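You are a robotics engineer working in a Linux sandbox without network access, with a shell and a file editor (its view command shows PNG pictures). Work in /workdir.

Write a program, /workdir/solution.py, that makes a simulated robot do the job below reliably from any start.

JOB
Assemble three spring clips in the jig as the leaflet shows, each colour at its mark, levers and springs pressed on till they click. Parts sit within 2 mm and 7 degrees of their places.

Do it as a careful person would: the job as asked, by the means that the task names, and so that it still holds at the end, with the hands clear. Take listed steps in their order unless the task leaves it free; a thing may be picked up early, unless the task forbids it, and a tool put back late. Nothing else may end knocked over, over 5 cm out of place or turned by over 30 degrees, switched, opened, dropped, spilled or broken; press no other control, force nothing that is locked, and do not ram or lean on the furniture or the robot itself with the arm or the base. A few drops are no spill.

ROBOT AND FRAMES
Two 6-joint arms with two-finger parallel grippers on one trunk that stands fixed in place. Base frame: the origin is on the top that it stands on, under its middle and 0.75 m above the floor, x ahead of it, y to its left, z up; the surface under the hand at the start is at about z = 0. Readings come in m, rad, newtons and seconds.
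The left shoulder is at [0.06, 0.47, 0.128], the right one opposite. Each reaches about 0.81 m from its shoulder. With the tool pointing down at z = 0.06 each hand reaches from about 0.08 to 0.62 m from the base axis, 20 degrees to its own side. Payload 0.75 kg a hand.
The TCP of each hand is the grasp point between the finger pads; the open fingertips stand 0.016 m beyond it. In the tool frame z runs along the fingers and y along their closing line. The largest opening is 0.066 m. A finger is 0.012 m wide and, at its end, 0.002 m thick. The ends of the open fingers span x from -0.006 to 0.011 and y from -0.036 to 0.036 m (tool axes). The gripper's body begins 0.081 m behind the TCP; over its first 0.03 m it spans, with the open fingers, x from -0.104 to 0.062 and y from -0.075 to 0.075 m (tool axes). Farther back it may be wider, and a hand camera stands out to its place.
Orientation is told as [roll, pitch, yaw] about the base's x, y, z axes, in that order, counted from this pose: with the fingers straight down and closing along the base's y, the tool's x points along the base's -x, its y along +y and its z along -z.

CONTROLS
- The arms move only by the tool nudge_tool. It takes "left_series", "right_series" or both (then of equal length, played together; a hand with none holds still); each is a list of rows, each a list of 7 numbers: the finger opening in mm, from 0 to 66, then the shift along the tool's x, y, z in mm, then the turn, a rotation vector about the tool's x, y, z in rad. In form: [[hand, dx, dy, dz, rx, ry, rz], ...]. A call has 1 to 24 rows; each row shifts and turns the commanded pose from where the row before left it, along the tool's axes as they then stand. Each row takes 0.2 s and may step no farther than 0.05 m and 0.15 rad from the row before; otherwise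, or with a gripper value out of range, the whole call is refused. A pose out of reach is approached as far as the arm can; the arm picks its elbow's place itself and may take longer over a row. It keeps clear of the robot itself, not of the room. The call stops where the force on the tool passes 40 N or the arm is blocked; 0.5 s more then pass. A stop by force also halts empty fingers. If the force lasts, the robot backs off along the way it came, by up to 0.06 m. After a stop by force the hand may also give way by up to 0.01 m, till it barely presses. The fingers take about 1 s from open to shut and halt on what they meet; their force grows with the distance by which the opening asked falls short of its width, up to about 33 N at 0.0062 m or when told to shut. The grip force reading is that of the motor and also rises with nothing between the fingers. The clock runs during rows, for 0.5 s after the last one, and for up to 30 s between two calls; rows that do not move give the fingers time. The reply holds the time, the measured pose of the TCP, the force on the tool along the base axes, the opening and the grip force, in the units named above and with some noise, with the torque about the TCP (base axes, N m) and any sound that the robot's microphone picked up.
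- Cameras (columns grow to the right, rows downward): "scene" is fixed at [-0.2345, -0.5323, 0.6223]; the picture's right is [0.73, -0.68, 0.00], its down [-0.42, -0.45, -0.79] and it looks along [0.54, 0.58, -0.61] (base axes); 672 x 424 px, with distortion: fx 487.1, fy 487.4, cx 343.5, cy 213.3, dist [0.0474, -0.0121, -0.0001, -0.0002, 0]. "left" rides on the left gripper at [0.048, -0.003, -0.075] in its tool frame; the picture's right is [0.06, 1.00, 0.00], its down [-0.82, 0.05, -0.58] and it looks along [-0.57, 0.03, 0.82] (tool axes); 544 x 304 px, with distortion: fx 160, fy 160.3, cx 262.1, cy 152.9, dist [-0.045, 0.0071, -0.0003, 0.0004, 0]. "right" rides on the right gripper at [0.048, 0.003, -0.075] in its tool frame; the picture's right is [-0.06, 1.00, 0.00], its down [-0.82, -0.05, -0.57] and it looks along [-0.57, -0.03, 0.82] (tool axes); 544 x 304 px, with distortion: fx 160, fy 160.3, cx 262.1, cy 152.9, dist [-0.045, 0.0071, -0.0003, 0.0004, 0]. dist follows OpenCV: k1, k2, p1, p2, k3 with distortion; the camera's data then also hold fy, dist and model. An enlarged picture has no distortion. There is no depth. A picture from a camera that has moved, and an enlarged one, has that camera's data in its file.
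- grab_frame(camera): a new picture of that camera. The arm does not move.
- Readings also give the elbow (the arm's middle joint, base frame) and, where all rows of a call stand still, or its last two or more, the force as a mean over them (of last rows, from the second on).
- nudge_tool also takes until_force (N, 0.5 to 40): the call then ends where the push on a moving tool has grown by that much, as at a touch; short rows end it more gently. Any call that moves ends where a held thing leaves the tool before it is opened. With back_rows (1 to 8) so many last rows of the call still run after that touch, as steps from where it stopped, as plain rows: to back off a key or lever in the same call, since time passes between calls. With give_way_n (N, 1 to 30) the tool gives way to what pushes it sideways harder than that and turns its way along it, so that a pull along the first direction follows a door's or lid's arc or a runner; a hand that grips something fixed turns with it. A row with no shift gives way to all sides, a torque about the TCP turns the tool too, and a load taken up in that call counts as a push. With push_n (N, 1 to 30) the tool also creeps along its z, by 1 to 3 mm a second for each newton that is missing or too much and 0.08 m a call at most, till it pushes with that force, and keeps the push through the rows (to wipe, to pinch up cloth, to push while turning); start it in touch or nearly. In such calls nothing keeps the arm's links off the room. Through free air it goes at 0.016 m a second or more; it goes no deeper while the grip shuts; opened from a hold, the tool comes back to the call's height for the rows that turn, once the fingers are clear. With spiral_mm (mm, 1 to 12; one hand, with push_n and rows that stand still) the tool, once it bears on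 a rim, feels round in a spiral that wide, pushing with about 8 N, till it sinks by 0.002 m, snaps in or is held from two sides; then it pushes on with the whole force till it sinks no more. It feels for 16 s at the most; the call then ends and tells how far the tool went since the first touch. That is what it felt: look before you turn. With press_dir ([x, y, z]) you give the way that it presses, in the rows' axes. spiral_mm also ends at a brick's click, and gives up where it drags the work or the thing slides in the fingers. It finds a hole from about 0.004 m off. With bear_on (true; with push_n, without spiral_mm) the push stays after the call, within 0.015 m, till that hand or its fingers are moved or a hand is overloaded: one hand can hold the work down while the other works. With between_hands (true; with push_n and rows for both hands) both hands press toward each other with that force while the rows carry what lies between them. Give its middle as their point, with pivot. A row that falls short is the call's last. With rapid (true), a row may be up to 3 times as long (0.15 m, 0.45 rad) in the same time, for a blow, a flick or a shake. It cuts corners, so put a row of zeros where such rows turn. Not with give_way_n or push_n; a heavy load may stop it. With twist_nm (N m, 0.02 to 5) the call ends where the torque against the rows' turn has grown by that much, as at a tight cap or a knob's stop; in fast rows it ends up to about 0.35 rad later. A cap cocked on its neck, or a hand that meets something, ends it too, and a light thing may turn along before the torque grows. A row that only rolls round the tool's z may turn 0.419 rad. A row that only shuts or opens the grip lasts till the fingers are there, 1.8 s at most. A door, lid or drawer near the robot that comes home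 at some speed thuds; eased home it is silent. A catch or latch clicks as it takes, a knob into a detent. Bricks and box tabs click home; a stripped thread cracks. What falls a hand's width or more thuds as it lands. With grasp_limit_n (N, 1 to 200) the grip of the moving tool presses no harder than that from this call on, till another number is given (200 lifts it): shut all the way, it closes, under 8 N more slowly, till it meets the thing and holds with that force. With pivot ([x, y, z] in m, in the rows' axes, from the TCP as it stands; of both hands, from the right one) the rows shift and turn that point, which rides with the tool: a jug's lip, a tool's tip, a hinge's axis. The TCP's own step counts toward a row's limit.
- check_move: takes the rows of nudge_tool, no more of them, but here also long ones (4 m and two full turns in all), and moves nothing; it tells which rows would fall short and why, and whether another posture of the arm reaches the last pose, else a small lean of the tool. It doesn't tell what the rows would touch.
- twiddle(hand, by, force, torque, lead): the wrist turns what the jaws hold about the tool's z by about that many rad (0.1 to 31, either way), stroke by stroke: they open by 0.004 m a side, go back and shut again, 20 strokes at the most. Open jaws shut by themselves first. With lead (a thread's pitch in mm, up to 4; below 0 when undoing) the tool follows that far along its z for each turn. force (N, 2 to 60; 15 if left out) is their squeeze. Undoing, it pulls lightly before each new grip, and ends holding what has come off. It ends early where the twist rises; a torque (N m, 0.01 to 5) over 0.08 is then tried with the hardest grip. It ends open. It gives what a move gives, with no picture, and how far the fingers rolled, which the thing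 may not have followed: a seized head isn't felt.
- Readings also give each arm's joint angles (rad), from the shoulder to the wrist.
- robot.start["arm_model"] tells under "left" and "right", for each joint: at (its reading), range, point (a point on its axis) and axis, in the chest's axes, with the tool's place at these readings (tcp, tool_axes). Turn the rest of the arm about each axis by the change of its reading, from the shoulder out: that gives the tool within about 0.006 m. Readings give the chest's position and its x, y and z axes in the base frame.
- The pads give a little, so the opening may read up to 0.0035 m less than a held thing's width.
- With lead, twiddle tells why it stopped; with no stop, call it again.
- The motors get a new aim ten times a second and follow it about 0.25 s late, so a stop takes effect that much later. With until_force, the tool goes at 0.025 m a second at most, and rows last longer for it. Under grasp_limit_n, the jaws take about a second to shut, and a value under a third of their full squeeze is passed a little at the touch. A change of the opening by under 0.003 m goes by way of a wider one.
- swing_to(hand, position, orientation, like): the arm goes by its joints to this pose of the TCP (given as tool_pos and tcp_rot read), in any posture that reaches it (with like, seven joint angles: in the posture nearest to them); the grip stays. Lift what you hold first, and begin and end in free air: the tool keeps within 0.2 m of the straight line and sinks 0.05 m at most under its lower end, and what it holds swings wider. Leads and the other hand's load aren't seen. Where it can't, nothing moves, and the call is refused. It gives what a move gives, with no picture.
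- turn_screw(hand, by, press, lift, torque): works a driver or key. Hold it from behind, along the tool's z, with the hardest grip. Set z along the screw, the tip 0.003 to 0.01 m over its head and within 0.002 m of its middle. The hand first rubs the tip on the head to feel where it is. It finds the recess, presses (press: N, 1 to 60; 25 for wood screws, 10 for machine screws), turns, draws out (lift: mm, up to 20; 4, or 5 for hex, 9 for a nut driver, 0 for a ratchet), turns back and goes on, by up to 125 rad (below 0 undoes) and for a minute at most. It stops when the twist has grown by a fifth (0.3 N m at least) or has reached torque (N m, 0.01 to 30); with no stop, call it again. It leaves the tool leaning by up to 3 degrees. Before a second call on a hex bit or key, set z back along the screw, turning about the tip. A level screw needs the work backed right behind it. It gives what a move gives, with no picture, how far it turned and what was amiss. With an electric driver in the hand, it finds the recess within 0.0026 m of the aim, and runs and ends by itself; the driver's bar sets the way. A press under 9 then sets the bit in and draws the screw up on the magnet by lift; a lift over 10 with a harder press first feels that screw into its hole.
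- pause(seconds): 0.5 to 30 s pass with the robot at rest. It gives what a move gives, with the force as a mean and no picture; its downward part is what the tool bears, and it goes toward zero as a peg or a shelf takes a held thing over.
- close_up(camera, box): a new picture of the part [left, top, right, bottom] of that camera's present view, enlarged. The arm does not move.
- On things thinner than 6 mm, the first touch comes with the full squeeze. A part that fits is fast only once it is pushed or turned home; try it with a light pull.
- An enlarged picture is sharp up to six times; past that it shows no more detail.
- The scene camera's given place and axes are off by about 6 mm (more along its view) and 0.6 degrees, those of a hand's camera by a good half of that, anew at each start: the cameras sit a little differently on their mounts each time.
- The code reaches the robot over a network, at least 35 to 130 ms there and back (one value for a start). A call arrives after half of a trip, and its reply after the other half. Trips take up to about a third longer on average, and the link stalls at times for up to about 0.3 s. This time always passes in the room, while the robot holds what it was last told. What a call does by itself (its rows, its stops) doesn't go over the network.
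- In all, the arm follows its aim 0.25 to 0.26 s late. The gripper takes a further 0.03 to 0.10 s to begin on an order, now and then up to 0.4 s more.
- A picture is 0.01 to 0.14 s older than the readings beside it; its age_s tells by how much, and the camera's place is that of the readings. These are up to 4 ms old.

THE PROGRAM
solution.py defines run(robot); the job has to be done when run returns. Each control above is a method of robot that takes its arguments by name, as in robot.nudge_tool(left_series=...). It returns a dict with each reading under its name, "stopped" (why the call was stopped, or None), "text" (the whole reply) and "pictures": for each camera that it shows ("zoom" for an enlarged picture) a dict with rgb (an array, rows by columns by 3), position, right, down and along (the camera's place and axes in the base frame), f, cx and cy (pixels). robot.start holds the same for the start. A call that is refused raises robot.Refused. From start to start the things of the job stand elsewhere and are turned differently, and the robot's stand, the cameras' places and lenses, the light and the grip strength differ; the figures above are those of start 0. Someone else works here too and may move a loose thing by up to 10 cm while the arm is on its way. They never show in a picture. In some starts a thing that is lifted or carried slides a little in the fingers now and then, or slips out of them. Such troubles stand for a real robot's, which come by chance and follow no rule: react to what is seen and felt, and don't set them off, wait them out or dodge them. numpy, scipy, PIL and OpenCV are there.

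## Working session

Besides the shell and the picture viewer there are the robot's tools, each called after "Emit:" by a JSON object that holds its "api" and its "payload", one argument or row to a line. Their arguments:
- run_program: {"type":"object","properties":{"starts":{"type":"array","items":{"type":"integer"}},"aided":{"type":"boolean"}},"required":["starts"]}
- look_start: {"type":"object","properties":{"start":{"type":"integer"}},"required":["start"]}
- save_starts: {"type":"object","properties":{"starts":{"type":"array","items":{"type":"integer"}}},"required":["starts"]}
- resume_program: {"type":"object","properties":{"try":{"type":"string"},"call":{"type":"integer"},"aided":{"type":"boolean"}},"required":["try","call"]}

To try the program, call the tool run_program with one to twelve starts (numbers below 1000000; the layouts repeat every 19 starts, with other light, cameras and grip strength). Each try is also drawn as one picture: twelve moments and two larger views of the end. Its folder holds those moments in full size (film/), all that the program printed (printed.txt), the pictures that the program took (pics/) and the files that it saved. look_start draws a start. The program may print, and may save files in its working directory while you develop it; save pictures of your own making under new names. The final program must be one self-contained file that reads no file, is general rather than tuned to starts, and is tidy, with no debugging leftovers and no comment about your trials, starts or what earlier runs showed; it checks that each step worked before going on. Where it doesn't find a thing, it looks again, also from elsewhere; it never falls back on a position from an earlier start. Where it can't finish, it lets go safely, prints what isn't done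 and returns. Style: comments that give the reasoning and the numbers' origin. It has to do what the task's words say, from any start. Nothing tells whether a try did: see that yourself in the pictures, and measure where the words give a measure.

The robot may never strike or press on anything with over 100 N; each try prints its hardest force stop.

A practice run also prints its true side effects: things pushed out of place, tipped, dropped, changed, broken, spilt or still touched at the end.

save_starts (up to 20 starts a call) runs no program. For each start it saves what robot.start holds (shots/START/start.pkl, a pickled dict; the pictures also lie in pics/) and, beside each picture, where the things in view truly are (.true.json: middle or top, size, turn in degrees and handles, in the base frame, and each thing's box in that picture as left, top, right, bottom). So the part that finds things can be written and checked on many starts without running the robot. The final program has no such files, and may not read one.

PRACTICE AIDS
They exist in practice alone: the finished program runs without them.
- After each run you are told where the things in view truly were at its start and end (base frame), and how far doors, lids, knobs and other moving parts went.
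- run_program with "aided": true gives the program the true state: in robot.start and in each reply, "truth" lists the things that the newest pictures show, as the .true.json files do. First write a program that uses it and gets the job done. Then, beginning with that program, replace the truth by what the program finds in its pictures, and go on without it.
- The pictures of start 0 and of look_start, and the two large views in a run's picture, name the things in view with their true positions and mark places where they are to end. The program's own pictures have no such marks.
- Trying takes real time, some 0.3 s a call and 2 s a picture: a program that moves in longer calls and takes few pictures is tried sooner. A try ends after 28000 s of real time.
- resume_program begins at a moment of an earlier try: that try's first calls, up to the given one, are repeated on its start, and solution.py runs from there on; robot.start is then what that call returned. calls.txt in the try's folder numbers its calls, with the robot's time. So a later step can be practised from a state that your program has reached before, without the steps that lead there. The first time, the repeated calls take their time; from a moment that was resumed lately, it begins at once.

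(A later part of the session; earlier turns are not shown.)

```bash
cd /workdir; cat src/30_vision.py src/40_hand.py
```

```text
# --------------------------------------------------------------------------------------- vision

def best_of(fits):
    return max(fits, key=lambda fit: fit[1])


class View:
    """An enlarged, hence undistorted, hand camera picture. Poses in it are in the hand frame."""

    def __init__(self, picture, mount):
        self.rgb = picture['rgb'].astype(np.float32)
        self.smooth = cv2.GaussianBlur(self.rgb, (0, 0), 0.7)
        self.size = np.array(self.rgb.shape[1::-1])
        self.eye = mount[:3, 3]
        self.focal = picture['f']
        lens = np.array([[self.focal, 0, picture['cx']], [0, self.focal, picture['cy']], [0, 0, 1]])
        self.matrix = lens @ inv(mount)[:3]

    def project(self, points):
        image = points @ self.matrix[:, :3].T + self.matrix[:, 3]
        return image[..., :2] / np.maximum(image[..., 2:], 1e-3)

    def plan(self, plane, reach, grain):
        """The picture laid onto the plane z = 0 of a pose (column x, row y), and where it holds."""
        count = 2 * round(reach / grain) + 1
        corner = -(count // 2) * grain
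        mapping = (self.matrix @ plane)[:, [0, 1, 3]] @ [[grain, 0, corner], [0, grain, corner],
                                                         [0, 0, 1]]
        shrink = grain * self.focal / norm(plane[:3, 3] - self.eye)
        source = cv2.GaussianBlur(self.rgb, (0, 0), max(0.4 * shrink, 0.3))
        flags = cv2.WARP_INVERSE_MAP | cv2.INTER_LINEAR
        image = cv2.warpPerspective(source, mapping, (count, count), flags=flags,
                                    borderMode=cv2.BORDER_REPLICATE)
        seen = cv2.warpPerspective(np.ones_like(source[..., 0]), mapping, (count, count), flags=flags)
        return image, seen > 0.99

    def edge_points(self, shape, pose, cover, spacing):
        """Points on the shape's visible edges, `spacing` pixels apart, and the edges' directions."""
        ends = self.project(put(pose, shape.edges))
        lengths = norm(ends[:, 1] - ends[:, 0], axis=1)
        counts = np.clip(np.round((lengths - 3) / spacing + 0.3), 0, 400).astype(int)
        edge = np.repeat(np.arange(len(counts)), counts)
        share = np.concatenate([(np.arange(n) + 0.5) / max(n, 1) for n in counts])
        share = 0.5 + (share - 0.5) * (1 - 3 / lengths[edge])   # corners blur: keep off them
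        along = shape.edges[edge, 1] - shape.edges[edge, 0]
        points = shape.edges[edge, 0] + along * share[:, None]
        pixels = self.project(put(pose, points))
        keep = np.flatnonzero(((pixels > 4) & (pixels < self.size - 5)).all(axis=1))
        keep = keep[~(shape.at(pose) + cover).hides(put(pose, points[keep]), self.eye)]
        # Two edges that run side by side within the blur show as one: the first listed stays.
        heading = (ends[edge, 1] - ends[edge, 0]) / lengths[edge, None]
        first, second = keep[cKDTree(pixels[keep]).query_pairs(3.2, output_type='ndarray')].T
        offset = pixels[second] - pixels[first]
        beside = abs((offset * heading[first]).sum(axis=1)) < 0.7 * spacing
        beside &= (edge[first] != edge[second]) & (abs((heading[first] * heading[second]).sum(1)) > 0.95)
        keep = np.setdiff1d(keep, second[beside])
        return points[keep], along[keep] / norm(along[keep], axis=1, keepdims=True)

    def find_edges(self, pixels, heading, radius):
        """The offset, square to each heading, of the best edge within `radius`, and its contrast."""
        across = np.c_[-heading[:, 1], heading[:, 0]]
        steps = np.arange(-radius - 0.75, radius + 0.8, 0.25)
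        line = pixels[:, None] + across[:, None] * steps[:, None]
        profile = np.mean([cv2.remap(self.smooth, np.float32(line + heading[:, None] * slide), None,
                                     cv2.INTER_LINEAR, borderMode=cv2.BORDER_REPLICATE)
                           for slide in (-1.5, 0, 1.5)], axis=0)
        slope = norm(profile[:, 4:] - profile[:, :-4], axis=2)
        before, here, after, steps = slope[:, :-2], slope[:, 1:-1], slope[:, 2:], steps[3:-3]
        merit = np.where((here >= before) & (here > after), here * np.exp(-(steps / radius) ** 2), 0)
        best = np.arange(len(pixels)), merit.argmax(axis=1)
        bend = np.minimum((before - 2 * here + after)[best], -1e-6)
        offset = steps[best[1]] + np.clip(0.125 * (before - after)[best] / bend, -0.25, 0.25)
        return across, offset, np.where(merit[best] > 0, here[best], 0)

    def fit(self, shape, guess, spread, cover=Shape(), radii=(7, 5, 3, 2, 2)):
        """The pose that lays the shape's edges on the picture's, and the share of them that match.

        spread: how far the guess may be off (three shifts, three turns, in the shape's axes).
        """
        pose, quality = guess, 0.0
        for count, radius in enumerate(radii):
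            if count in (0, 2):
                points, along = self.edge_points(shape, pose, cover, 3.0)
            if len(points) < 12:
                return guess, 0.0
            pixels = self.project(put(pose, points))
            heading = self.project(put(pose, points + 0.1 * along)) - pixels
            heading /= norm(heading, axis=1, keepdims=True) + 1e-9
            across, offset, contrast = self.find_edges(pixels, heading, radius)
            # How far each of six small motions of the shape moves each point across its edge.
            motions = [frame(turn(step[3:]), step[:3]) for step in np.eye(6) * 1e-4]
            effect = np.stack([((self.project(put(pose @ motion, points)) - pixels) * across).sum(1)
                               for motion in motions], axis=1) / 1e-4
            # Faint edges count less, and so do those that disagree with the rest (Cauchy weights).
            trust = np.clip((contrast - 2) / 10, 0, 1)
            stiffness = np.diag(1 / np.square(spread))
            strayed = difference(inv(guess) @ pose, np.eye(4))
            step = np.zeros(6)
            for width in radius * np.array([1.0, 0.5, 0.3, 0.2, 0.2]):
                weight = trust / (1 + ((offset - effect @ step) / width) ** 2)
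                step = np.linalg.solve(effect.T * weight @ effect + stiffness,
                                       effect.T @ (weight * offset) - stiffness @ strayed)
            pose = pose @ frame(turn(step[3:]), step[:3])
            quality = np.mean((abs(offset - effect @ step) < 0.8) & (contrast > 4))
        return pose, quality

    def hunt(self, shape, guesses, reach, cover=Shape(), grain=0.5):
        """Slide each guess up to `reach` in its own plane to where its edges match best.

        Returns the moved guesses, best first. They must all lie near the first one.
        """
        top = shape.edges[..., 2].mean()
        plane = guesses[0] @ flat(z=top)
        slack = round(reach / grain)
        image, _ = self.plan(plane, reach + 1.5 * abs(shape.edges).max() + 5, grain)
        slope = np.stack([cv2.Sobel(image, -1, *order, scale=0.25) for order in ((1, 0), (0, 1))], -1)
        slopes = [norm(slope @ np.float32([-np.sin(a), np.cos(a)]), axis=2)
                  for a in np.arange(8) * np.pi / 8]
        # One map of edges for each of eight headings. It saturates, so that a faint outline that
        # is all there beats a few glaring edges, and is blurred to forgive a wrong height.
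        maps = []
        for k in range(8):
            edge = np.maximum(slopes[k] - slopes[(k + 4) % 8] - 2, 0)
            maps.append(cv2.GaussianBlur(edge / (edge + 15), (0, 0), 1.2))
        to_plan = inv((self.matrix @ plane)[:, [0, 1, 3]])
        middle = len(image) // 2

        def on_plan(points):
            spots = np.c_[self.project(points), np.ones(len(points))] @ to_plan.T
            return spots[:, :2] / spots[:, 2:] / grain + middle

        found = []
        for guess in guesses:
            points, along = self.edge_points(shape, guess, cover, 6.0)
            spots = on_plan(put(guess, points))
            heading = on_plan(put(guess, points + 0.1 * along)) - spots
            bins = np.round(np.arctan2(heading[:, 1], heading[:, 0]) * 8 / np.pi).astype(int) % 8
            score = np.zeros((2 * slack + 1,) * 2, np.float32)
            for (u, v), k in zip(np.clip(np.round(spots), slack, 2 * middle - slack).astype(int), bins):
                score += maps[k][v - slack:v + slack + 1, u - slack:u + slack + 1]
            _, best, _, (u, v) = cv2.minMaxLoc(score)
            shift = plane[:3, :2] @ [u - slack, v - slack] * grain
            found.append((best / (len(points) + 10), flat(*shift) @ guess))
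        return [pose for _, pose in sorted(found, key=lambda entry: -entry[0])]

    def find(self, shape, guesses, reach, spread, cover):
        """The best fit among the first guess and the likeliest places that a hunt turns up."""
        starts = guesses[:1] + self.hunt(shape, guesses, reach, cover)[:4]
        return best_of(self.fit(shape, start, spread, cover) for start in starts)

    def colour_at(self, points):
        columns, rows = np.clip(self.project(points), 0, self.size - 1).astype(int).T
        return np.median(self.smooth[rows, columns], axis=0)


# ---------------------------------------------------------------------------------------- hands

# Friction, for each joint from shoulder to wrist, as measured with small steps. A joint slides
# when its aim leads it by enough, by LEAST_SLIDE or more, and stops its drag short of the aim. With
# a smaller lead it only creeps, by that lead in CREEP_TIME (s): slowly, but without jumps.
LEAST_SLIDE = np.array([1.8, 3.0, 3.5, 4.5, 4.5, 5.0]) * 1e-3
CREEP_TIME = np.array([18.0, 70.0, 12.0, 16.0, 16.0, 16.0])
SHOULDER = np.eye(6)[1]
STIFFNESS = 2.0   # N for each mm that the aim lies below what the hand presses on, as measured
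JOINTS = [0, 1, 3, 4, 5, 6]   # of the seven joint readings the third is a blank
REACH = 580.0   # the arm's two links add up to 606 mm; nearly straight it steers badly
TWIST_LIMIT = np.radians(172)   # the last joint's range is 175 degrees either way


class Trouble(Exception):
    """A step did not work; it may be tried again."""


def camera_pose(picture):
    axes = np.c_[picture['right'], picture['down'], picture['along']]
    return frame(turn(turn_vector(axes)), 1000 * np.array(picture['position']))


class Hand:
    """One arm with its gripper and camera."""

    def __init__(self, robot, side):
        self.robot, self.side = robot, side
        model = robot.start['arm_model'][side]
        chest = 1000 * np.array(robot.start['chest position'])
        self.rest = np.array(model['at'])[JOINTS]
        self.pivots = 1000 * np.array(model['point'])[JOINTS] + chest
        self.axes = np.array(model['axis'])[JOINTS]
        self.home = frame(turn(turn_vector(np.transpose(model['tool_axes']))),
                          1000 * np.array(robot.start[side + '_tool_pos'])) @ TOOL_TO_HAND
        self.take(robot.start)
        self.aim = self.read
        self.astray = True   # whether the robot's own aim may differ from that one
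        self.mount = inv(self.home) @ camera_pose(robot.start['pictures'][side])
        self.opening = 66.0
        self.clicked = False
        self.held = None   # the pose of what it holds, in the hand frame
        self.jig = None    # where the jig is by this arm's readings; those of the other err otherwise
        self.seen_from = None
        self.grey = None   # the table as this camera shows it
        self.slack = np.zeros(6)   # each joint's true angle less its reading
        self.slack_doubt = np.eye(6) * np.radians(2.5) ** 2

    def take(self, reply):
        """Take over the readings of a reply."""
        def reading(name):
            return np.array(reply[f'{self.side}_{name}'])

        self.gap = 1000 * float(reading('finger_gap'))
        self.force = reading('wrist_force')
        # Angles come in steps of 0.1 degree, which is coarse beside the joints' friction, but the
        # position is good to 0.1 mm. Least squares over all of them halves the angles' error.
        step = np.radians(0.1)
        joints = np.round(reading('joint angles')[JOINTS] / step) * step
        pose, self.jacobian = self.forward(joints)
        position = 1000 * reading('tool_pos')
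        rotation = Rotation.from_euler('xyz', reading('tcp_rot')).as_matrix()
        doubt = np.array([0.12, 0.12, 0.12, 6e-4, 6e-4, 6e-4])
        effect = self.jacobian / doubt[:, None]
        miss = difference(frame(rotation, position - 16 * pose[:3, 2]), pose) / doubt
        self.joints = joints + np.linalg.solve(effect.T @ effect + np.eye(6) / 5e-4 ** 2, effect.T @ miss)
        self.read = frame(self.forward(self.joints)[0][:3, :3], position) @ flat(z=-16)

    def forward(self, joints):
        """The hand's pose at these angles, and its shift and turn for a turn of each joint."""
        link, axes, pivots = np.eye(4), [], []
        for axis, pivot, angle in zip(self.axes, self.pivots, joints - self.rest):
            axes.append(link[:3, :3] @ axis)
            pivots.append(put(link, pivot))
            link = link @ frame(turn(axis * angle), pivot - turn(axis * angle) @ pivot)
        pose = link @ self.home
        return pose, np.c_[np.cross(axes, pose[:3, 3] - pivots), axes].T

    def restart(self):
        """Rise a little by the joints. After that the robot's aim is known exactly."""
        aim = raised(self.read, 5)
        with contextlib.suppress(self.robot.Refused):
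            self.take(self.robot.swing_to(
                hand=self.side, position=(put(aim, (0, 0, 16)) / 1000).tolist(),
                orientation=Rotation.from_matrix(aim[:3, :3]).as_euler('xyz').tolist(),
                like=np.insert(self.joints, 2, 0).tolist()))
            self.aim, self.astray = aim, False

    @property
    def holding(self):
        return self.held is not None and self.gap > 5   # no part is that thin where it is held

    @property
    def lean(self):
        """The turn from the hand's orientation as read to its true one."""
        return self.jacobian[3:] @ self.slack

    @property
    def pose(self):
        return displaced(self.read, np.r_[0, 0, 0, self.lean])

    def as_read(self, pose):
        return displaced(pose, np.r_[0, 0, 0, -self.lean])

    def learn_slack(self, effect, error, doubt):
        """One step of a Kalman filter: the slack's effect on the lean was found wrong by error."""
        self.slack_doubt += np.eye(6) * np.radians(0.3) ** 2   # it changes with the posture
        gain = self.slack_doubt @ effect.T @ inv(effect @ self.slack_doubt @ effect.T
                                                 + np.eye(len(error)) * doubt ** 2)
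        self.slack = self.slack + gain @ error
        self.slack_doubt -= gain @ effect @ self.slack_doubt

    def learn_tilt(self, level_thing):
        """Learn from a thing in view that is known to lie level."""
        up = (self.pose @ level_thing)[:3, 2]
        self.learn_slack(self.jacobian[3:5], np.cross(up, [0, 0, 1])[:2], np.radians(0.4))

    def learn_jig(self, jig):
        """Renew the jig's pose. As it is fixed, a seeming shift of it across the way that the
        hand has come shows that the hand's heading is wrong."""
        self.learn_tilt(jig)
        if self.seen_from is not None:
            way = self.read[:3, 3] - self.seen_from
            length = norm(way[:2])
            if length > 40:
                error = np.cross(way, (self.pose @ jig - self.jig)[:3, 3])[2] / length ** 2
                # Positions are good to about 1 mm, and to 2 % of the way and of the height.
                doubt = (1 + 0.02 * (norm(way) + abs(way[2]) + abs(jig[2, 3]))) / length
                self.learn_slack(self.jacobian[5:], np.array([error]), doubt)
        self.jig, self.seen_from = self.pose @ jig, self.read[:3, 3]

    def rows(self, aims, longest=1.0):
        """The rows that lead the aim through these poses (as read), and where they leave it."""
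        rows, aim = [], self.aim @ inv(TOOL_TO_HAND)
        for goal in aims:
            goal = goal @ inv(TOOL_TO_HAND)
            way = difference(goal, aim) / longest
            for left in range(int(max(norm(way[:3]) / 45, norm(way[3:]) / 0.14)) + 1, 0, -1):
                step = difference(inv(aim) @ goal, np.eye(4)) / left
                # Rounded as the robot rounds them, so that its aim and this one stay the same.
                shift, swivel = step[:3].round(1), step[3:].round(4)
                rows.append([float(self.opening), *shift.tolist(), *swivel.tolist()])
                aim = aim @ frame(turn(swivel), shift)
        return rows, aim @ TOOL_TO_HAND

    def send(self, aims):
        rows, self.aim = self.rows(aims)
        for first in range(0, len(rows), 24):
            try:
                reply = self.robot.nudge_tool(**{self.side + '_series': rows[first:first + 24]})
            except self.robot.Refused as refusal:
                self.aim, self.astray = self.read, True
                raise Trouble(f'a move of the {self.side} hand was refused') from refusal
            self.take(reply)
            self.clicked |= 'snap' in reply.get('heard', '') or 'click' in reply.get('heard', '')
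            if reply['stopped'] or 'out of reach' in reply['text']:
                self.aim, self.astray = self.read, True   # either leaves the aim near the hand
                raise Trouble(f'the {self.side} hand was held up')

    @staticmethod
    def sag(jacobian):
        """The lead that just bears the arm's weight; it grows with the lever, as measured."""
        return jacobian[2] * [0, 5e-5, 1.7e-5, 0, 0, 0] - 3e-3 * SHOULDER

    @staticmethod
    def drag(jacobian):
        """The lag that friction adds, as measured; the shoulder's grows with its load."""
        return np.array([1.5, 6.3 + 0.035 * abs(jacobian[2, 1]), 5.5, 2.0, 2.0, 2.5]) * 1e-3

    def led(self, lead):
        """The aim that leads the joints by so much."""
        return displaced(self.read, self.jacobian @ (lead + self.sag(self.jacobian)))

    def bearing(self, point):
        return np.arctan2(*(point - self.pivots[0])[1::-1])

    def stretch(self, pose):
        """From the shoulder to the wrist, which is 216 mm behind the fingertips."""
        return norm(put(pose, (0, 0, 216)) - self.pivots[1])

    def leaning(self, pose):
        """The pose, leant towards the shoulder about the fingertips as far as the reach asks."""
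        axis = turn([0, 0, self.bearing(pose[:3, 3])]) @ [0, -0.02, 0]
        for _ in range(45):
            if self.stretch(self.as_read(pose)) > REACH:
                pose = displaced(pose, np.r_[0, 0, 0, axis])
        return pose

    def twist(self, pose):
        """The last joint's angle, but for its sign, with the fingers down at this pose."""
        return wrap(yaw_of(pose) - self.bearing(pose[:3, 3]))

    def feasible(self, pose):
        """The nearest pose that the arm's reach and the last joint's range allow."""
        twist = self.twist(self.as_read(pose))
        return self.leaning(pose @ flat(yaw=np.clip(twist, -TWIST_LIMIT, TWIST_LIMIT) - twist))

    def line(self, start, goal):
        """Poses along a straight line, with the wrist turning the way that its range allows."""
        twists = [self.twist(start), self.twist(goal)]
        leans = [turn_vector(pose[:3, :3] @ levelled(pose)[:3, :3].T) for pose in (start, goal)]
        count = int(max(norm(goal[:3, 3] - start[:3, 3]) / 25, abs(twists[1] - twists[0]) / 0.1,
                        norm(leans[1] - leans[0]) / 0.05)) + 1
        poses = []
        for share in np.linspace(0, 1, count + 1)[1:]:
            mix = np.array([1 - share, share])
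            point = mix @ [start[:3, 3], goal[:3, 3]]
            poses.append(displaced(flat(*point, self.bearing(point) + mix @ twists),
                                   np.r_[0, 0, 0, mix @ leans]))
        return poses

    def path(self, goals):
        poses = [self.pose]
        for goal in goals:
            poses += self.line(poses[-1], goal)
        return poses[1:]

    def clear(self, *goals):
        """Whether the hand keeps clear of the robot's own body by way of these poses."""
        poses = self.path(goals)
        rows, _ = self.rows(map(self.as_read, poses[::-1][::len(poses) // 20 + 1][::-1]), longest=10)
        return 'body' not in self.robot.check_move(**{self.side + '_series': rows})['text']

    def move(self, *goals):
        """Go through free air by way of these poses, with each joint led by its sag and drag."""
        joints, aims = self.joints, []
        for pose in self.path(goals):
            before = joints
            for _ in range(3):   # Newton's method, from the angles of the row before
                at, jacobian = self.forward(joints)
                aim = displaced(pose, np.r_[0, 0, 0, -jacobian[3:] @ self.slack])
                joints = joints + np.clip(np.linalg.solve(jacobian, difference(aim, at)), -0.2, 0.2)
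            direction = np.clip((joints - before) / LEAST_SLIDE, -1, 1)
            aims.append(displaced(aim, jacobian @ (self.sag(jacobian) + direction * self.drag(jacobian))))
        self.send(aims + aims[-1:])

    def settle(self, pose, limits):
        """Bring the fingertips to a nearby pose, within these limits along its x, y and the arc.

        Each new aim reaches the joints with a fresh error of about 1 mm, so this tries till the
        readings say that it is there, and returns whether it got there.
        """
        self.take(self.robot.pause(seconds=0.5))   # it has crept since the last reading
        goal = self.as_read(pose)
        limits = np.r_[limits, [0.012 + min(limits) / 100] * 3]
        scale = np.kron(np.eye(2), inv(np.c_[pose[:3, :2], self.arc()])) / limits[:, None]
        for _ in range(25):
            miss, drag = difference(goal, self.read), self.drag(self.jacobian)
            if abs(scale @ miss).max() < 1:
                return True
            need = np.linalg.solve(self.jacobian, miss)
            # How many calls of creeping (2.3 s each) would each joint need? The small penalty
            # shares the work out among them. Where four calls will not do, the joints must slide.
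            effect = scale @ self.jacobian * drag * 2.3 / CREEP_TIME
            calls = lsq_linear(np.r_[effect, 0.02 * np.eye(6)], np.r_[scale @ miss, np.zeros(6)],
                               bounds=(-4, 4)).x
            if abs(scale @ miss - effect @ calls).max() < 0.6 or (abs(need) < LEAST_SLIDE).all():
                lead, rows = 0.9 * drag * np.clip(calls / max(abs(calls).max() / 2, 1), -1, 1), 9
            else:
                lead, rows = np.where(abs(need) > LEAST_SLIDE, need + np.sign(need) * drag, 0), 2
            self.send([self.led(lead)] * rows)
        return False

    def arc(self):
        """The way that the fingertips go for each mm down when the shoulder alone turns."""
        return self.jacobian[:3, 1] / -self.jacobian[2, 1]

    def sinking(self, depth):
        """The aim that lowers by the shoulder alone: the other joints stay stuck."""
        return self.led(SHOULDER * (self.drag(self.jacobian) + depth / abs(self.jacobian[2, 1])))

    def sink(self, depth):
        self.send([self.sinking(depth)] * 2)

    def press(self, depth, force):
        """Sink by depth, and push harder step by step, till a click or this force."""
        aims = [self.sinking(depth + extra) for extra in np.arange(0, force / STIFFNESS + 1, 2)]
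        with contextlib.suppress(Trouble):   # a stop on force only ends it early
            for aim in aims:
                if not self.clicked:
                    self.send([aim] * 2)
        self.relax()

    def relax(self):
        """Take the lead off the joints, so that none presses or slides on."""
        self.send([self.led(0)])

    def grip(self, opening):
        rows = 2 + int(abs(opening - self.gap) / 13)   # the fingers make 13 mm in a row's time
        self.opening = opening
        self.send([self.aim] * rows)

    def look(self, point, zoom):
        """An enlarged picture round a point of the hand frame."""
        ray = put(inv(self.mount), point)
        size = np.array([544, 304])   # the hand cameras' format and lens, as stated
        middle = np.clip(160 * ray[:2] / ray[2] + [262, 153], size / zoom / 2, size - size / zoom / 2)
        corners = np.round(np.r_[middle - size / zoom / 2, middle + size / zoom / 2])
        reply = self.robot.close_up(camera=self.side, box=corners.astype(int).tolist())
        return View(reply['pictures']['zoom'], self.mount)

    def fingers(self):
        """The fingers as they hide things in a picture."""
        return finger_shape(self.gap, 0.4).solid()

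    def calibrate(self):
        """Find where the camera truly sits by looking at the fingers; returns whether they showed."""
        self.grip(40)
        view, shape = self.look((0, 0, 8), 4), finger_shape(self.gap)
        guesses = view.hunt(shape, [flat(z=z) for z in (0, -3, 3, -6, 6, -9, 9, -12, 12)], 16)
        fits = [view.fit(shape, guess, (4, 4, 4, 0.005, 0.005, 0.005), radii=(8, 6, 4, 3, 2, 2))
                for guess in guesses[:3]]
        pose, quality = best_of(fits)
        say('cal', quality, pose)
        if quality > 0.6:
            self.mount = inv(pose) @ self.mount
        return quality > 0.6
```

```bash
cd /workdir; cat src/50_survey.py
```

```text
# --------------------------------------------------------------------------------------- survey

HUES = {'red': 0, 'yellow': 48, 'blue': 218}   # degrees


def colour_masks(image, grey, saturation):
    """Where each lever colour shows, once the camera's cast is taken out by the table's grey."""
    hue, strength, value = cv2.split(cv2.cvtColor(np.float32(image * grey.mean() / grey),
                                                  cv2.COLOR_RGB2HSV))
    vivid = (strength > saturation) & (value > 0.55 * grey.mean())
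    return {name: vivid & (abs((hue - at + 180) % 360 - 180) < 22) for name, at in HUES.items()}


def tone(colour, grey, saturation):
    """A lever's colour, or else 'pale' like a base or 'dark' like a nest."""
    masks = colour_masks(colour[None, None], grey, saturation)
    names = [name for name, mask in masks.items() if mask.any()]
    return names[0] if names else 'pale' if colour.mean() > 0.9 * grey.mean() else 'dark'


def disc(width):
    return cv2.getStructuringElement(cv2.MORPH_ELLIPSE, (width, width))


def blobs(mask):
    """Outline, middle, width and length of each patch of a mask."""
    outlines, _ = cv2.findContours(np.uint8(mask), cv2.RETR_EXTERNAL, cv2.CHAIN_APPROX_NONE)
    for outline in outlines:
        middle, sides, _ = cv2.minAreaRect(outline)
        yield outline, np.array(middle), min(sides) + 1, max(sides) + 1


def rough(image):
    """Where a plan of 1 mm grain has edges. Shade and the table's mottle change by under 4 % a mm."""
    level = cv2.GaussianBlur(np.log(image.mean(axis=2) + 10), (0, 0), 0.8)
    return np.hypot(*np.gradient(level)) > 0.04


def clutter(view, hand, shape, pose):
    """The share of edges in a ring of 15 mm round a thing."""
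    reach = int(abs(shape.edges).max()) + 17
    image, ring = view.plan(pose, reach, 1.0)
    grid = np.mgrid[-reach:reach + 1, -reach:reach + 1].T
    ring &= abs(norm(grid, axis=2) - reach + 7.5) < 7.5
    ring[ring] = ~finger_shape(hand.gap, 2).hides(put(pose, lifted(grid[ring], 0)), view.eye)
    return rough(image)[ring].sum() / max(ring.sum(), 1)


def table_plan(view, hand, centre, reach):
    """A level plan of 1 mm grain round a point, and where it shows more than the fingers."""
    plane = inv(hand.pose) @ flat(*centre)
    image, seen = view.plan(plane, reach, 1.0)
    grid = np.mgrid[-reach:reach + 1:4, -reach:reach + 1:4].T
    behind = finger_shape(hand.gap, 1.5).hides(put(plane, lifted(grid.reshape(-1, 2), 0)), view.eye)
    behind = behind.reshape(grid.shape[:2]).repeat(4, axis=0).repeat(4, axis=1)
    return image, seen & ~behind[:len(seen), :len(seen)]


def sightings(view, hand):
    """What may be a mark or a part in a picture from high up, as (kind, x, y). Sizes tell them
    apart, with a wide margin; a close look has to confirm each."""
    reach = 330
    centre = put(hand.pose, (40, 0, 0))[:2]
    image, seen = table_plan(view, hand, (*centre, 10), reach)
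    if hand.grey is None:
        hand.grey = np.median(image[seen], axis=0)
    light = image.mean(axis=2)

    # A smooth area that is larger than a part and much paler than the table is the leaflet, whose
    # drawings must not count. The exposure varies, but a third of each picture is table.
    smooth = np.uint8(seen & ~rough(image))
    table = np.percentile(light[seen], 25)
    paper = np.zeros_like(smooth)
    for outline, _, width, length in blobs(smooth):
        if length > 70:
            area = cv2.drawContours(np.zeros_like(smooth), [outline], 0, 1, cv2.FILLED) & smooth
            if np.median(light[area > 0]) > 1.5 * table:
                cv2.fillConvexPoly(paper, cv2.convexHull(outline), 1)
    found = []

    def note(kind, middle):
        found.append((kind, *(centre + middle - reach)))

    def in_open(middle):
        return not paper[int(middle[1]), int(middle[0])]

    # Glare bleaches yellow to a saturation of 0.26; bright paper has up to 0.13.
    saturation = np.interp(image.max(axis=2), (150, 220), (0.4, 0.18))
    for colour, mask in colour_masks(image, hand.grey, saturation).items():
        for _, middle, width, length in blobs(mask & seen):
            if 8 < width < 17 and 20 < length < 33:
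                note(colour + ' mark', middle)
            elif width >= 17 and 28 < length < 52 and in_open(middle):
                note(colour + ' lever', middle)
    white = (image / hand.grey).min(axis=2)
    ground = cv2.morphologyEx(white, cv2.MORPH_OPEN, disc(35))
    for _, middle, width, length in blobs(seen & (white > ground + 0.4) & (white > 1.15)):
        if 16 < width < 38 and 38 < length < 66 and in_open(middle):
            note('base', middle)
    # A spring may shine or look dark: it is a small spot with plain ground all round it.
    odd = abs(light - cv2.medianBlur(np.uint8(light), 31)) > 0.17 * hand.grey.mean()
    for _, middle, width, length in blobs(cv2.morphologyEx(np.uint8(odd & seen), cv2.MORPH_CLOSE, disc(5))):
        if 5 < width < 22 and 8 < length < 28 and in_open(middle):
            around = np.arange(36) * np.pi / 18
            u, v = np.clip(middle + (length / 2 + 5) * np.c_[np.cos(around), np.sin(around)],
                           0, 2 * reach).astype(int).T
            plain = seen[v, u] & ~odd[v, u] & (abs(light[v, u] / np.median(light[v, u]) - 1) < 0.2)
            if plain.mean() > 0.75:
                note('spring', middle)
    return found


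def jig_in(view, hand, seen):
    """The jig's pose in the hand frame and its marks' colours, if their row is among the sightings."""
    marks = [(kind.split()[0], np.array(place)) for kind, *place in seen if kind.endswith('mark')]
    best, found = 0.55, None
    for row in itertools.permutations(marks, 3):
        colours, (left, middle, right) = zip(*row)
        if (len(set(colours)) == 3 and abs(norm(left - right) / (2 * NEST_PITCH) - 1) < 0.12
                and norm(left + right - 2 * middle) < 12):
            yaw = np.arctan2(*(left - right)[::-1]) - np.pi / 2
            guess = inv(hand.pose) @ flat(*middle, 10, yaw) @ flat(-MARK_X, 0, NEST_HEIGHT)
            pose, quality = view.fit(JIG, guess, (20, 20, 20, 0.05, 0.05, 0.1), hand.fingers(),
                                     radii=(9, 7, 5, 4, 3, 2, 2, 2))
            if quality > best:
                best, found = quality, (pose, colours)
    return found


@dataclass
class Leaflet:
    """As much of the leaflet as showed. It stands loose, and leans back by 1 mm in 2 from its foot."""
    foot: np.ndarray   # the middle of its lower edge, with x to the back
    half: float        # of that edge's length

    def depth(self, pose):
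        """How far the gripper's body comes into it at this pose, with a margin of 8 mm."""
        x, y, z = put(inv(self.foot) @ pose, BODY).T
        return max(np.minimum(x - z / 2, self.half - abs(y)).max() + 8, 0)

    def backed(self, pose):
        """The pose, drawn back till the body, of 140 mm radius when pitched, is free to turn."""
        x, _, z = put(inv(self.foot) @ pose, (0, 0, 60))
        return flat(*-max(x - z / 2 + 140, 0) * self.foot[:3, 0]) @ pose


def leaflet_near(view, hand, place):
    """The leaflet, if it shows round this place: a large pale patch beyond the jig."""
    reach, floor = 160, hand.jig[2, 3] - NEST_FLOOR
    image, seen = table_plan(view, hand, (*place, floor), reach)
    ahead = np.arange(-reach, reach + 1)
    light = image.mean(axis=2)
    table = np.median(light[seen & (ahead < 0)])
    pale = seen & (light > 1.35 * table) & (place[0] + ahead > hand.jig[0, 3] + 60)
    step = np.roll(light, -3, axis=1) > 1.3 * np.roll(light, 3, axis=1)   # glare has no sharp edge
    found = None
    for outline, _, _, _ in blobs(cv2.morphologyEx(np.uint8(pale), cv2.MORPH_CLOSE, disc(5))):
        points = np.array([(u, v) for u, v in outline[:, 0] if step[v, u] and 3 < u < 2 * reach - 3])
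        if cv2.contourArea(outline) > 2000 and len(points):   # a base has half that area
            # The foot is the longest straight stretch on the robot's side.
            for yaw in np.radians(np.arange(-30, 31)):
                x, y, _ = put(flat(yaw=-yaw), lifted(points - reach + place, 0)).T
                edge = y[x < x.min() + 2.5]
                if np.ptp(edge) / 2 > (found.half if found else 15):
                    middle = flat(x.min(), edge.min() + np.ptp(edge) / 2, floor)
                    found = Leaflet(flat(yaw=yaw) @ middle, np.ptp(edge) / 2)
    return found
```

```bash
cd /workdir; sed -n 1,280p src/60_job.py
```

```text
# ------------------------------------------------------------------------------------------ job

@dataclass(eq=False)
class Part:
    name: str
    shape: Shape
    tones: tuple        # what its top may look like
    probes: list        # points on its top
    chance: float       # how readily its edges match by chance among other edges
    length: float
    width: float        # between the fingers
    grasp: np.ndarray   # the hand's pose in the part's frame
    leeway: tuple       # how far it may slide along x and z before the fingers are in the way
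    seat: np.ndarray    # its pose in the frame of what it is put on
    entry: float        # how far above its seat it first meets what guides it
    play: np.ndarray    # how far off along x and y it may be there
    zoom: float         # of close looks at it
    turns: tuple = (0,)   # turns about z that leave it looking the same

    def hold(self, quarters, pitch):
        """The hand's pose in the part's frame, turned by quarters and pitched from the usual one."""
        level = flat(z=self.grasp[2, 3], yaw=quarters * np.pi / 2) if quarters else self.grasp
        return level @ frame(turn([0, pitch, 0]))

    def shows(self, view, pose, grey):
        """Whether the picture has its colour there. Glare bleaches a lever; steel mirrors one."""
        saturation = 0.15 if self.shape is LEVER else 0.3
        return tone(view.colour_at(put(pose, self.probes)), grey, saturation) in self.tones


# The base is held at its posts, over the nest's waist; the lever at its notches, where it is
# pressed; the spring by its shoulders, and off its middle, so that the fingers miss the posts.
BASE_PART = Part('base', BASE, ('pale',), [(x, 0, 2.6) for x in (-20, -12, -3, 4, 9)], 0.7, 50, 22.4,
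                 flat(x=-5.5, z=0.6), (5.5, 3), flat(), 4.7, np.array([2.0, 2.0]), 3.5)
LEVER_PARTS = {colour: Part(colour + ' lever', LEVER, (colour,), [(x, 0, 3.6) for x in (-16, -8, 0, 5, 10)], 0.9, 36, 27.8,
                            flat(x=-0.5, z=0.4), (9, 3), flat(x=-4.35, z=5.4), 5.9, np.array([1.1, 0.45]), 4)
               for colour in HUES}
SPRING_PART = Part('spring', SPRING, ('pale', 'dark'), [(x, y, 10.3) for x in (-2, 0, 2) for y in (-3.3, 3.3)], 1.5, 7.7, 12.6,
                   flat(x=-3, z=5), (2, 2.5), flat(x=-8.42, z=-4.9), 8.5, np.array([0.8, 0.8]), 5, (0, np.pi))
SPRING_HEIGHT = 11.1
# Quarter turns and pitch of the hand on a part, the handiest first. Pitched by more than 0.5, the
# gripper's motor would come down to the height of the jig.
GRASPS = [(0, 0), (0, 0.1), (0, -0.1), (0, 0.2), (0, -0.2), (1, 0), (-1, 0), (0, 0.4), (0, -0.4),
          (1, 0.3), (-1, 0.3), (0, 0.5), (0, -0.6)]
TRAVEL = 58.0   # height of the fingertips on the way: the tallest thing on the table has 38 mm


class Job:
    def __init__(self, robot):
        self.hands = [Hand(robot, side) for side in ('left', 'right')]
        self.working = None   # the hand that is not parked
        self.seen = []        # what may be loose parts, as (name, x, y)
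        self.surveys = 0
        self.leaflet = None   # as far as it is near the part now to be picked up
        self.troubles = []    # with the part now in hand
        self.colours = None   # of the marks, nest by nest
        self.fitted = [[], [], []]   # for each nest its parts, with their poses in the jig's frame

    # Getting about

    def spot(self, hand, x, y, z, pitch=0.0):
        """A pose on the hand's own side."""
        return hand.leaning(frame(turn([0, -pitch, 0]), (x, np.sign(hand.pivots[0, 1]) * y, z)))

    def route(self, hand, goal):
        """Up, over and down; straight away from the leaflet at first, and straight to it at last."""
        height = max(TRAVEL, hand.pose[2, 3], goal[2, 3])
        ends = []
        for pose in (hand.pose, goal):
            high = raised(pose, height - pose[2, 3])
            stops = [pose, high, self.leaflet.backed(high) if self.leaflet else high]
            ends.append([hand.leaning(stop) for before, stop in zip(stops, stops[1:])
                         if norm(stop - before) > 10])
        return ends[0] + ends[1][::-1] + [goal]

    def travel(self, hand, goal):
        """Go there, with the other hand out of the way."""
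        if self.working not in (None, hand):
            self.park(self.working)
        self.working = hand
        if hand.astray:
            hand.restart()
        hand.move(*self.route(hand, goal))

    def park(self, hand):
        self.travel(hand, self.spot(hand, 220, 280, 225))
        self.working = None

    def stretch_at(self, hand, k):
        return hand.stretch(raised(hand.jig @ NESTS[k] @ flat(x=-8), 15))

    def server(self, k):
        return min(self.hands, key=lambda hand: self.stretch_at(hand, k))

    def serves(self, hand, part, k):
        """Whether the hand steers finely enough at nest k. A base, with its play, asks least."""
        limit = REACH if part is BASE_PART else REACH - 30
        return hand is self.server(k) or self.stretch_at(hand, k) < limit

    # Finding things

    def glance(self, hand, pose):
        """Note what shows in a wide picture from this pose high up."""
        hand.opening = 66
        self.travel(hand, pose)
        view = hand.look((-48, 0, -300), 2)
        seen = sightings(view, hand)
        found = jig_in(view, hand, seen)
        if found and not any(self.fitted):
            hand.learn_jig(found[0])
            self.colours = found[1]
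        self.seen += seen

    def survey(self):
        """Look over the table with both hands, each time from other places."""
        self.seen = []
        dx, dy = [(0, 0), (-25, -50), (-10, 70)][self.surveys % 3]
        self.surveys += 1
        for hand in sorted(self.hands, key=lambda hand: hand is not self.working):
            for x, y, pitch in ((170, 120, 0), (290, 150, 0), (370, 170, 0.3)):
                self.glance(hand, self.spot(hand, x + dx, y + dy, 230, pitch))

    def candidates(self, part, k):
        """Where such a part may lie, the likeliest and the handiest for nest k first."""
        places = np.reshape([place for name, *place in self.seen if name == part.name], (-1, 2))
        hand = self.server(k)
        ranked = []
        for place in places:
            near = places[norm(places - place, axis=1) < 18]
            if (abs(put(inv(hand.jig), (*place, 0))[:2] + (6, 0)) > (50, 112)).any():   # off the jig
                ranked.append((norm(place - hand.pivots[0, :2]) - 400 * min(len(near), 2), near.mean(axis=0)))
        return [place for _, place in sorted(ranked, key=lambda entry: entry[0])]

    def forget(self, place):
        self.seen = [entry for entry in self.seen if norm(entry[1:] - place) > 20]

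    def picker(self, part, place, k):
        """The hand to pick up a part there, if one reaches it; a lean of 16 degrees adds 60 mm.

        One that also serves nest k saves a relay, which is worth a lean of 5 degrees.
        """
        def cost(hand):
            return (max(stretch[hand] - REACH, 0) - 20 * self.serves(hand, part, k)
                    + max(stretch[hand], self.stretch_at(hand, k)) / 25)

        stretch = {hand: hand.stretch(flat(*place, 15)) for hand in self.hands}
        return min((hand for hand in self.hands if stretch[hand] < REACH + 60), key=cost, default=None)

    def locate(self, part, k):
        """A hand, and the pose at which it sees a loose part for nest k."""
        for fresh in (False, True, True):
            if fresh:
                self.survey()
            while self.candidates(part, k):
                place = self.candidates(part, k)[0]
                self.forget(place)
                hand = self.picker(part, place, k)
                pose = self.identify(hand, part, place) if hand else None
                if pose is not None:
                    say('located', part.name, hand.side, pose)
                    return hand, pose
        raise Trouble(f'no {part.name} is to be seen')

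    def identify(self, hand, part, place, heights=(2, 15)):
        """The pose of the part near this place, whichever way it is turned, or None."""
        hand.opening = 66
        # A far sighting may be one of the leaflet's drawings: look from high up and short of it.
        short = np.clip(place[0] - 250, 0, 60)
        self.travel(hand, hand.leaning(flat(place[0] - short, place[1], 95 + 1.5 * short)))
        view = hand.look(put(inv(hand.pose), (*place, 10)), 3.5 + short / 35)
        guesses = [inv(hand.pose) @ flat(*place, z, yaw) for z in heights
                   for yaw in np.arange(0, 2 * np.pi / len(part.turns), np.radians(10))]
        seen, quality = view.find(part.shape, guesses, 28, (5, 5, 8, 0.03, 0.03, 0.2), hand.fingers())
        pose = levelled(hand.pose @ seen)
        # Among many edges, as on the leaflet's drawings, much of any shape matches.
        doubt = 0.45 + part.chance * clutter(view, hand, part.shape, seen)
        say('  identify', quality, doubt, view.colour_at(put(seen, part.probes)) / hand.grey)
        return pose if quality > doubt and part.shows(view, seen, hand.grey) else None

    def refind(self, hand, part, pose, reach):
        """The pose of a part that lies near where it was seen before."""
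        view = hand.look(put(inv(hand.pose), put(pose, (0, 0, 3))), part.zoom if reach < 8 else 3.5)
        guesses = [inv(hand.pose) @ pose @ flat(z=z, yaw=yaw)
                   for z in (0, -reach / 2, reach / 2) for yaw in (0, -0.08, 0.08)]
        tilt = 0.005 if part is SPRING_PART else 0.03   # a spring is too small to show its tilt
        seen, quality = view.find(part.shape, guesses, reach, (3, 3, 4, tilt, tilt, 0.1), hand.fingers())
        if quality < 0.45:
            raise Trouble(f'the {part.name} is no longer where it was')
        if part is not SPRING_PART and pose[2, 3] < 20:   # above that it may rest askew on the jig
            hand.learn_tilt(seen)
        return levelled(hand.pose @ seen)

    # Handling

    def choose_grasp(self, hand, part, pose):
        """The part's pose and the turn and pitch of a grasp that clears the leaflet and the robot.

        The margin from the shoulder is for the errors of sight and aim; it grows with each trouble.
        """
        def depth(option):
            goal = hand.feasible(option[0] @ part.hold(*option[1:]))
            return self.leaflet.depth(goal) if self.leaflet else 0

        self.leaflet = leaflet_near(hand.look(put(inv(hand.pose), pose[:3, 3]), 1.8), hand, pose[:2, 3])
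        say('leaflet', *([self.leaflet.foot, self.leaflet.half] if self.leaflet else []))
        # The gripper's motor stands out along its x: at far places it had better face the robot.
        poses = sorted((pose @ flat(yaw=yaw) for yaw in part.turns),
                       key=lambda pose: pose[0, 0] * (pose[0, 3] - 330))
        inward = (hand.pivots[1] - pose[:3, 3]) * (1, 1, 0)
        margin = flat(*inward / norm(inward) * (6 + 2 * len(self.troubles)))
        for option in sorted(((pose, *grasp) for grasp in GRASPS for pose in poses), key=depth):
            goal = margin @ option[0] @ part.hold(*option[1:])
            if hand.clear(*self.route(hand, hand.feasible(raised(goal, 45))), hand.feasible(goal)):
                say('depth', depth(option))
                return option
        raise Trouble(f'the {part.name} lies too close to the robot')

    def pick(self, hand, part, pose):
        pose, quarters, pitch = self.choose_grasp(hand, part, pose)
        say('grasp', quarters, pitch)
        grasp, width = part.hold(quarters, pitch), part.length if quarters else part.width
        if pose[2, 3] < 8:   # on the bare table the fingertips need some room below them
            grasp = raised(grasp, max(1.2 - grasp[2, 3], 0))
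        hand.opening = width + 12
        self.travel(hand, hand.feasible(raised(pose @ grasp, 30)))
        for _ in range(3):   # come down only from straight above, or a finger lands on the part
            pose = self.refind(hand, part, pose, 14)
            above = hand.feasible(raised(pose @ grasp, 26))
            if norm((above - hand.pose)[:2, 3]) < 5:
                break
            hand.move(above)
        hand.move(*[hand.feasible(raised(pose @ grasp, height)) for height in (16, 8)])
        for reach in (5, 3, 3, 3, 3):
            pose = self.refind(hand, part, pose, reach)
            goal = hand.feasible(pose @ grasp)
            if (abs(put(inv(goal), hand.pose[:3, 3])) < (1.2, 1.5, 0.9)).all():
                break
            hand.settle(goal, (0.8, 1.0, 0.5))
            hand.relax()
        if (abs(put(inv(goal), hand.pose[:3, 3])) > (2.5, 3, 1.8)).any():
            raise Trouble(f'the hand does not get to the {part.name}')
        hand.grip(0)
        if abs(hand.gap - width + 1) > 3:   # the pads give by about 1 mm
            self.let_go(hand, width)
            raise Trouble(f'the {part.name} was not caught right')
        # The pads have centred it and turned it square.
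        square = flat(yaw=quarters * np.pi / 2)
        held = inv(hand.pose) @ pose @ square
        hand.held = frame(turn(turn_vector(held[:3, :3]) * (0, 1, 0)), held[:3, 3] * (1, 0, 1)) @ inv(square)
        say('held', hand.held, hand.gap)
        hand.move(hand.leaning(raised(hand.pose, 20)))

    def let_go(self, hand, width):
        hand.grip(width + 6)
        if hand.gap < width + 4.5:   # the gripper is late now and then
            hand.grip(width + 6)
        if hand.gap < width + 4.5:   # the fingers bear on something from inside, and would lift it
            hand.grip(max(hand.gap - 1, width + 0.8))
        hand.held = None
        hand.move(hand.leaning(raised(hand.pose, 22)))

    def set_down(self, hand, part):
        """Put the held part on a free spot of the table before the jig, where both hands reach."""
        def room(place):
            return min([60] + [norm(place[:2, 3] - at) for _, *at in self.seen])

        place = max((flat(hand.jig[0, 3] - 105, y, hand.jig[2, 3] - NEST_FLOOR) for y in (0, 40, -40)), key=room)
        goal = hand.feasible(place @ inv(hand.held))
        self.travel(hand, raised(goal, 12))
        hand.settle(raised(goal, 5), (3, 3, 1.5))
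        hand.clicked = False
        hand.press(5, 6)
        self.let_go(hand, hand.gap + 1)
        self.seen += [(part.name, *place[:2, 3])] * 2

    def fetch(self, part, k):
        """Returns a hand that holds the part and reaches nest k."""
        for _ in range(3):
            hand, pose = self.locate(part, k)
            self.pick(hand, part, pose)
```

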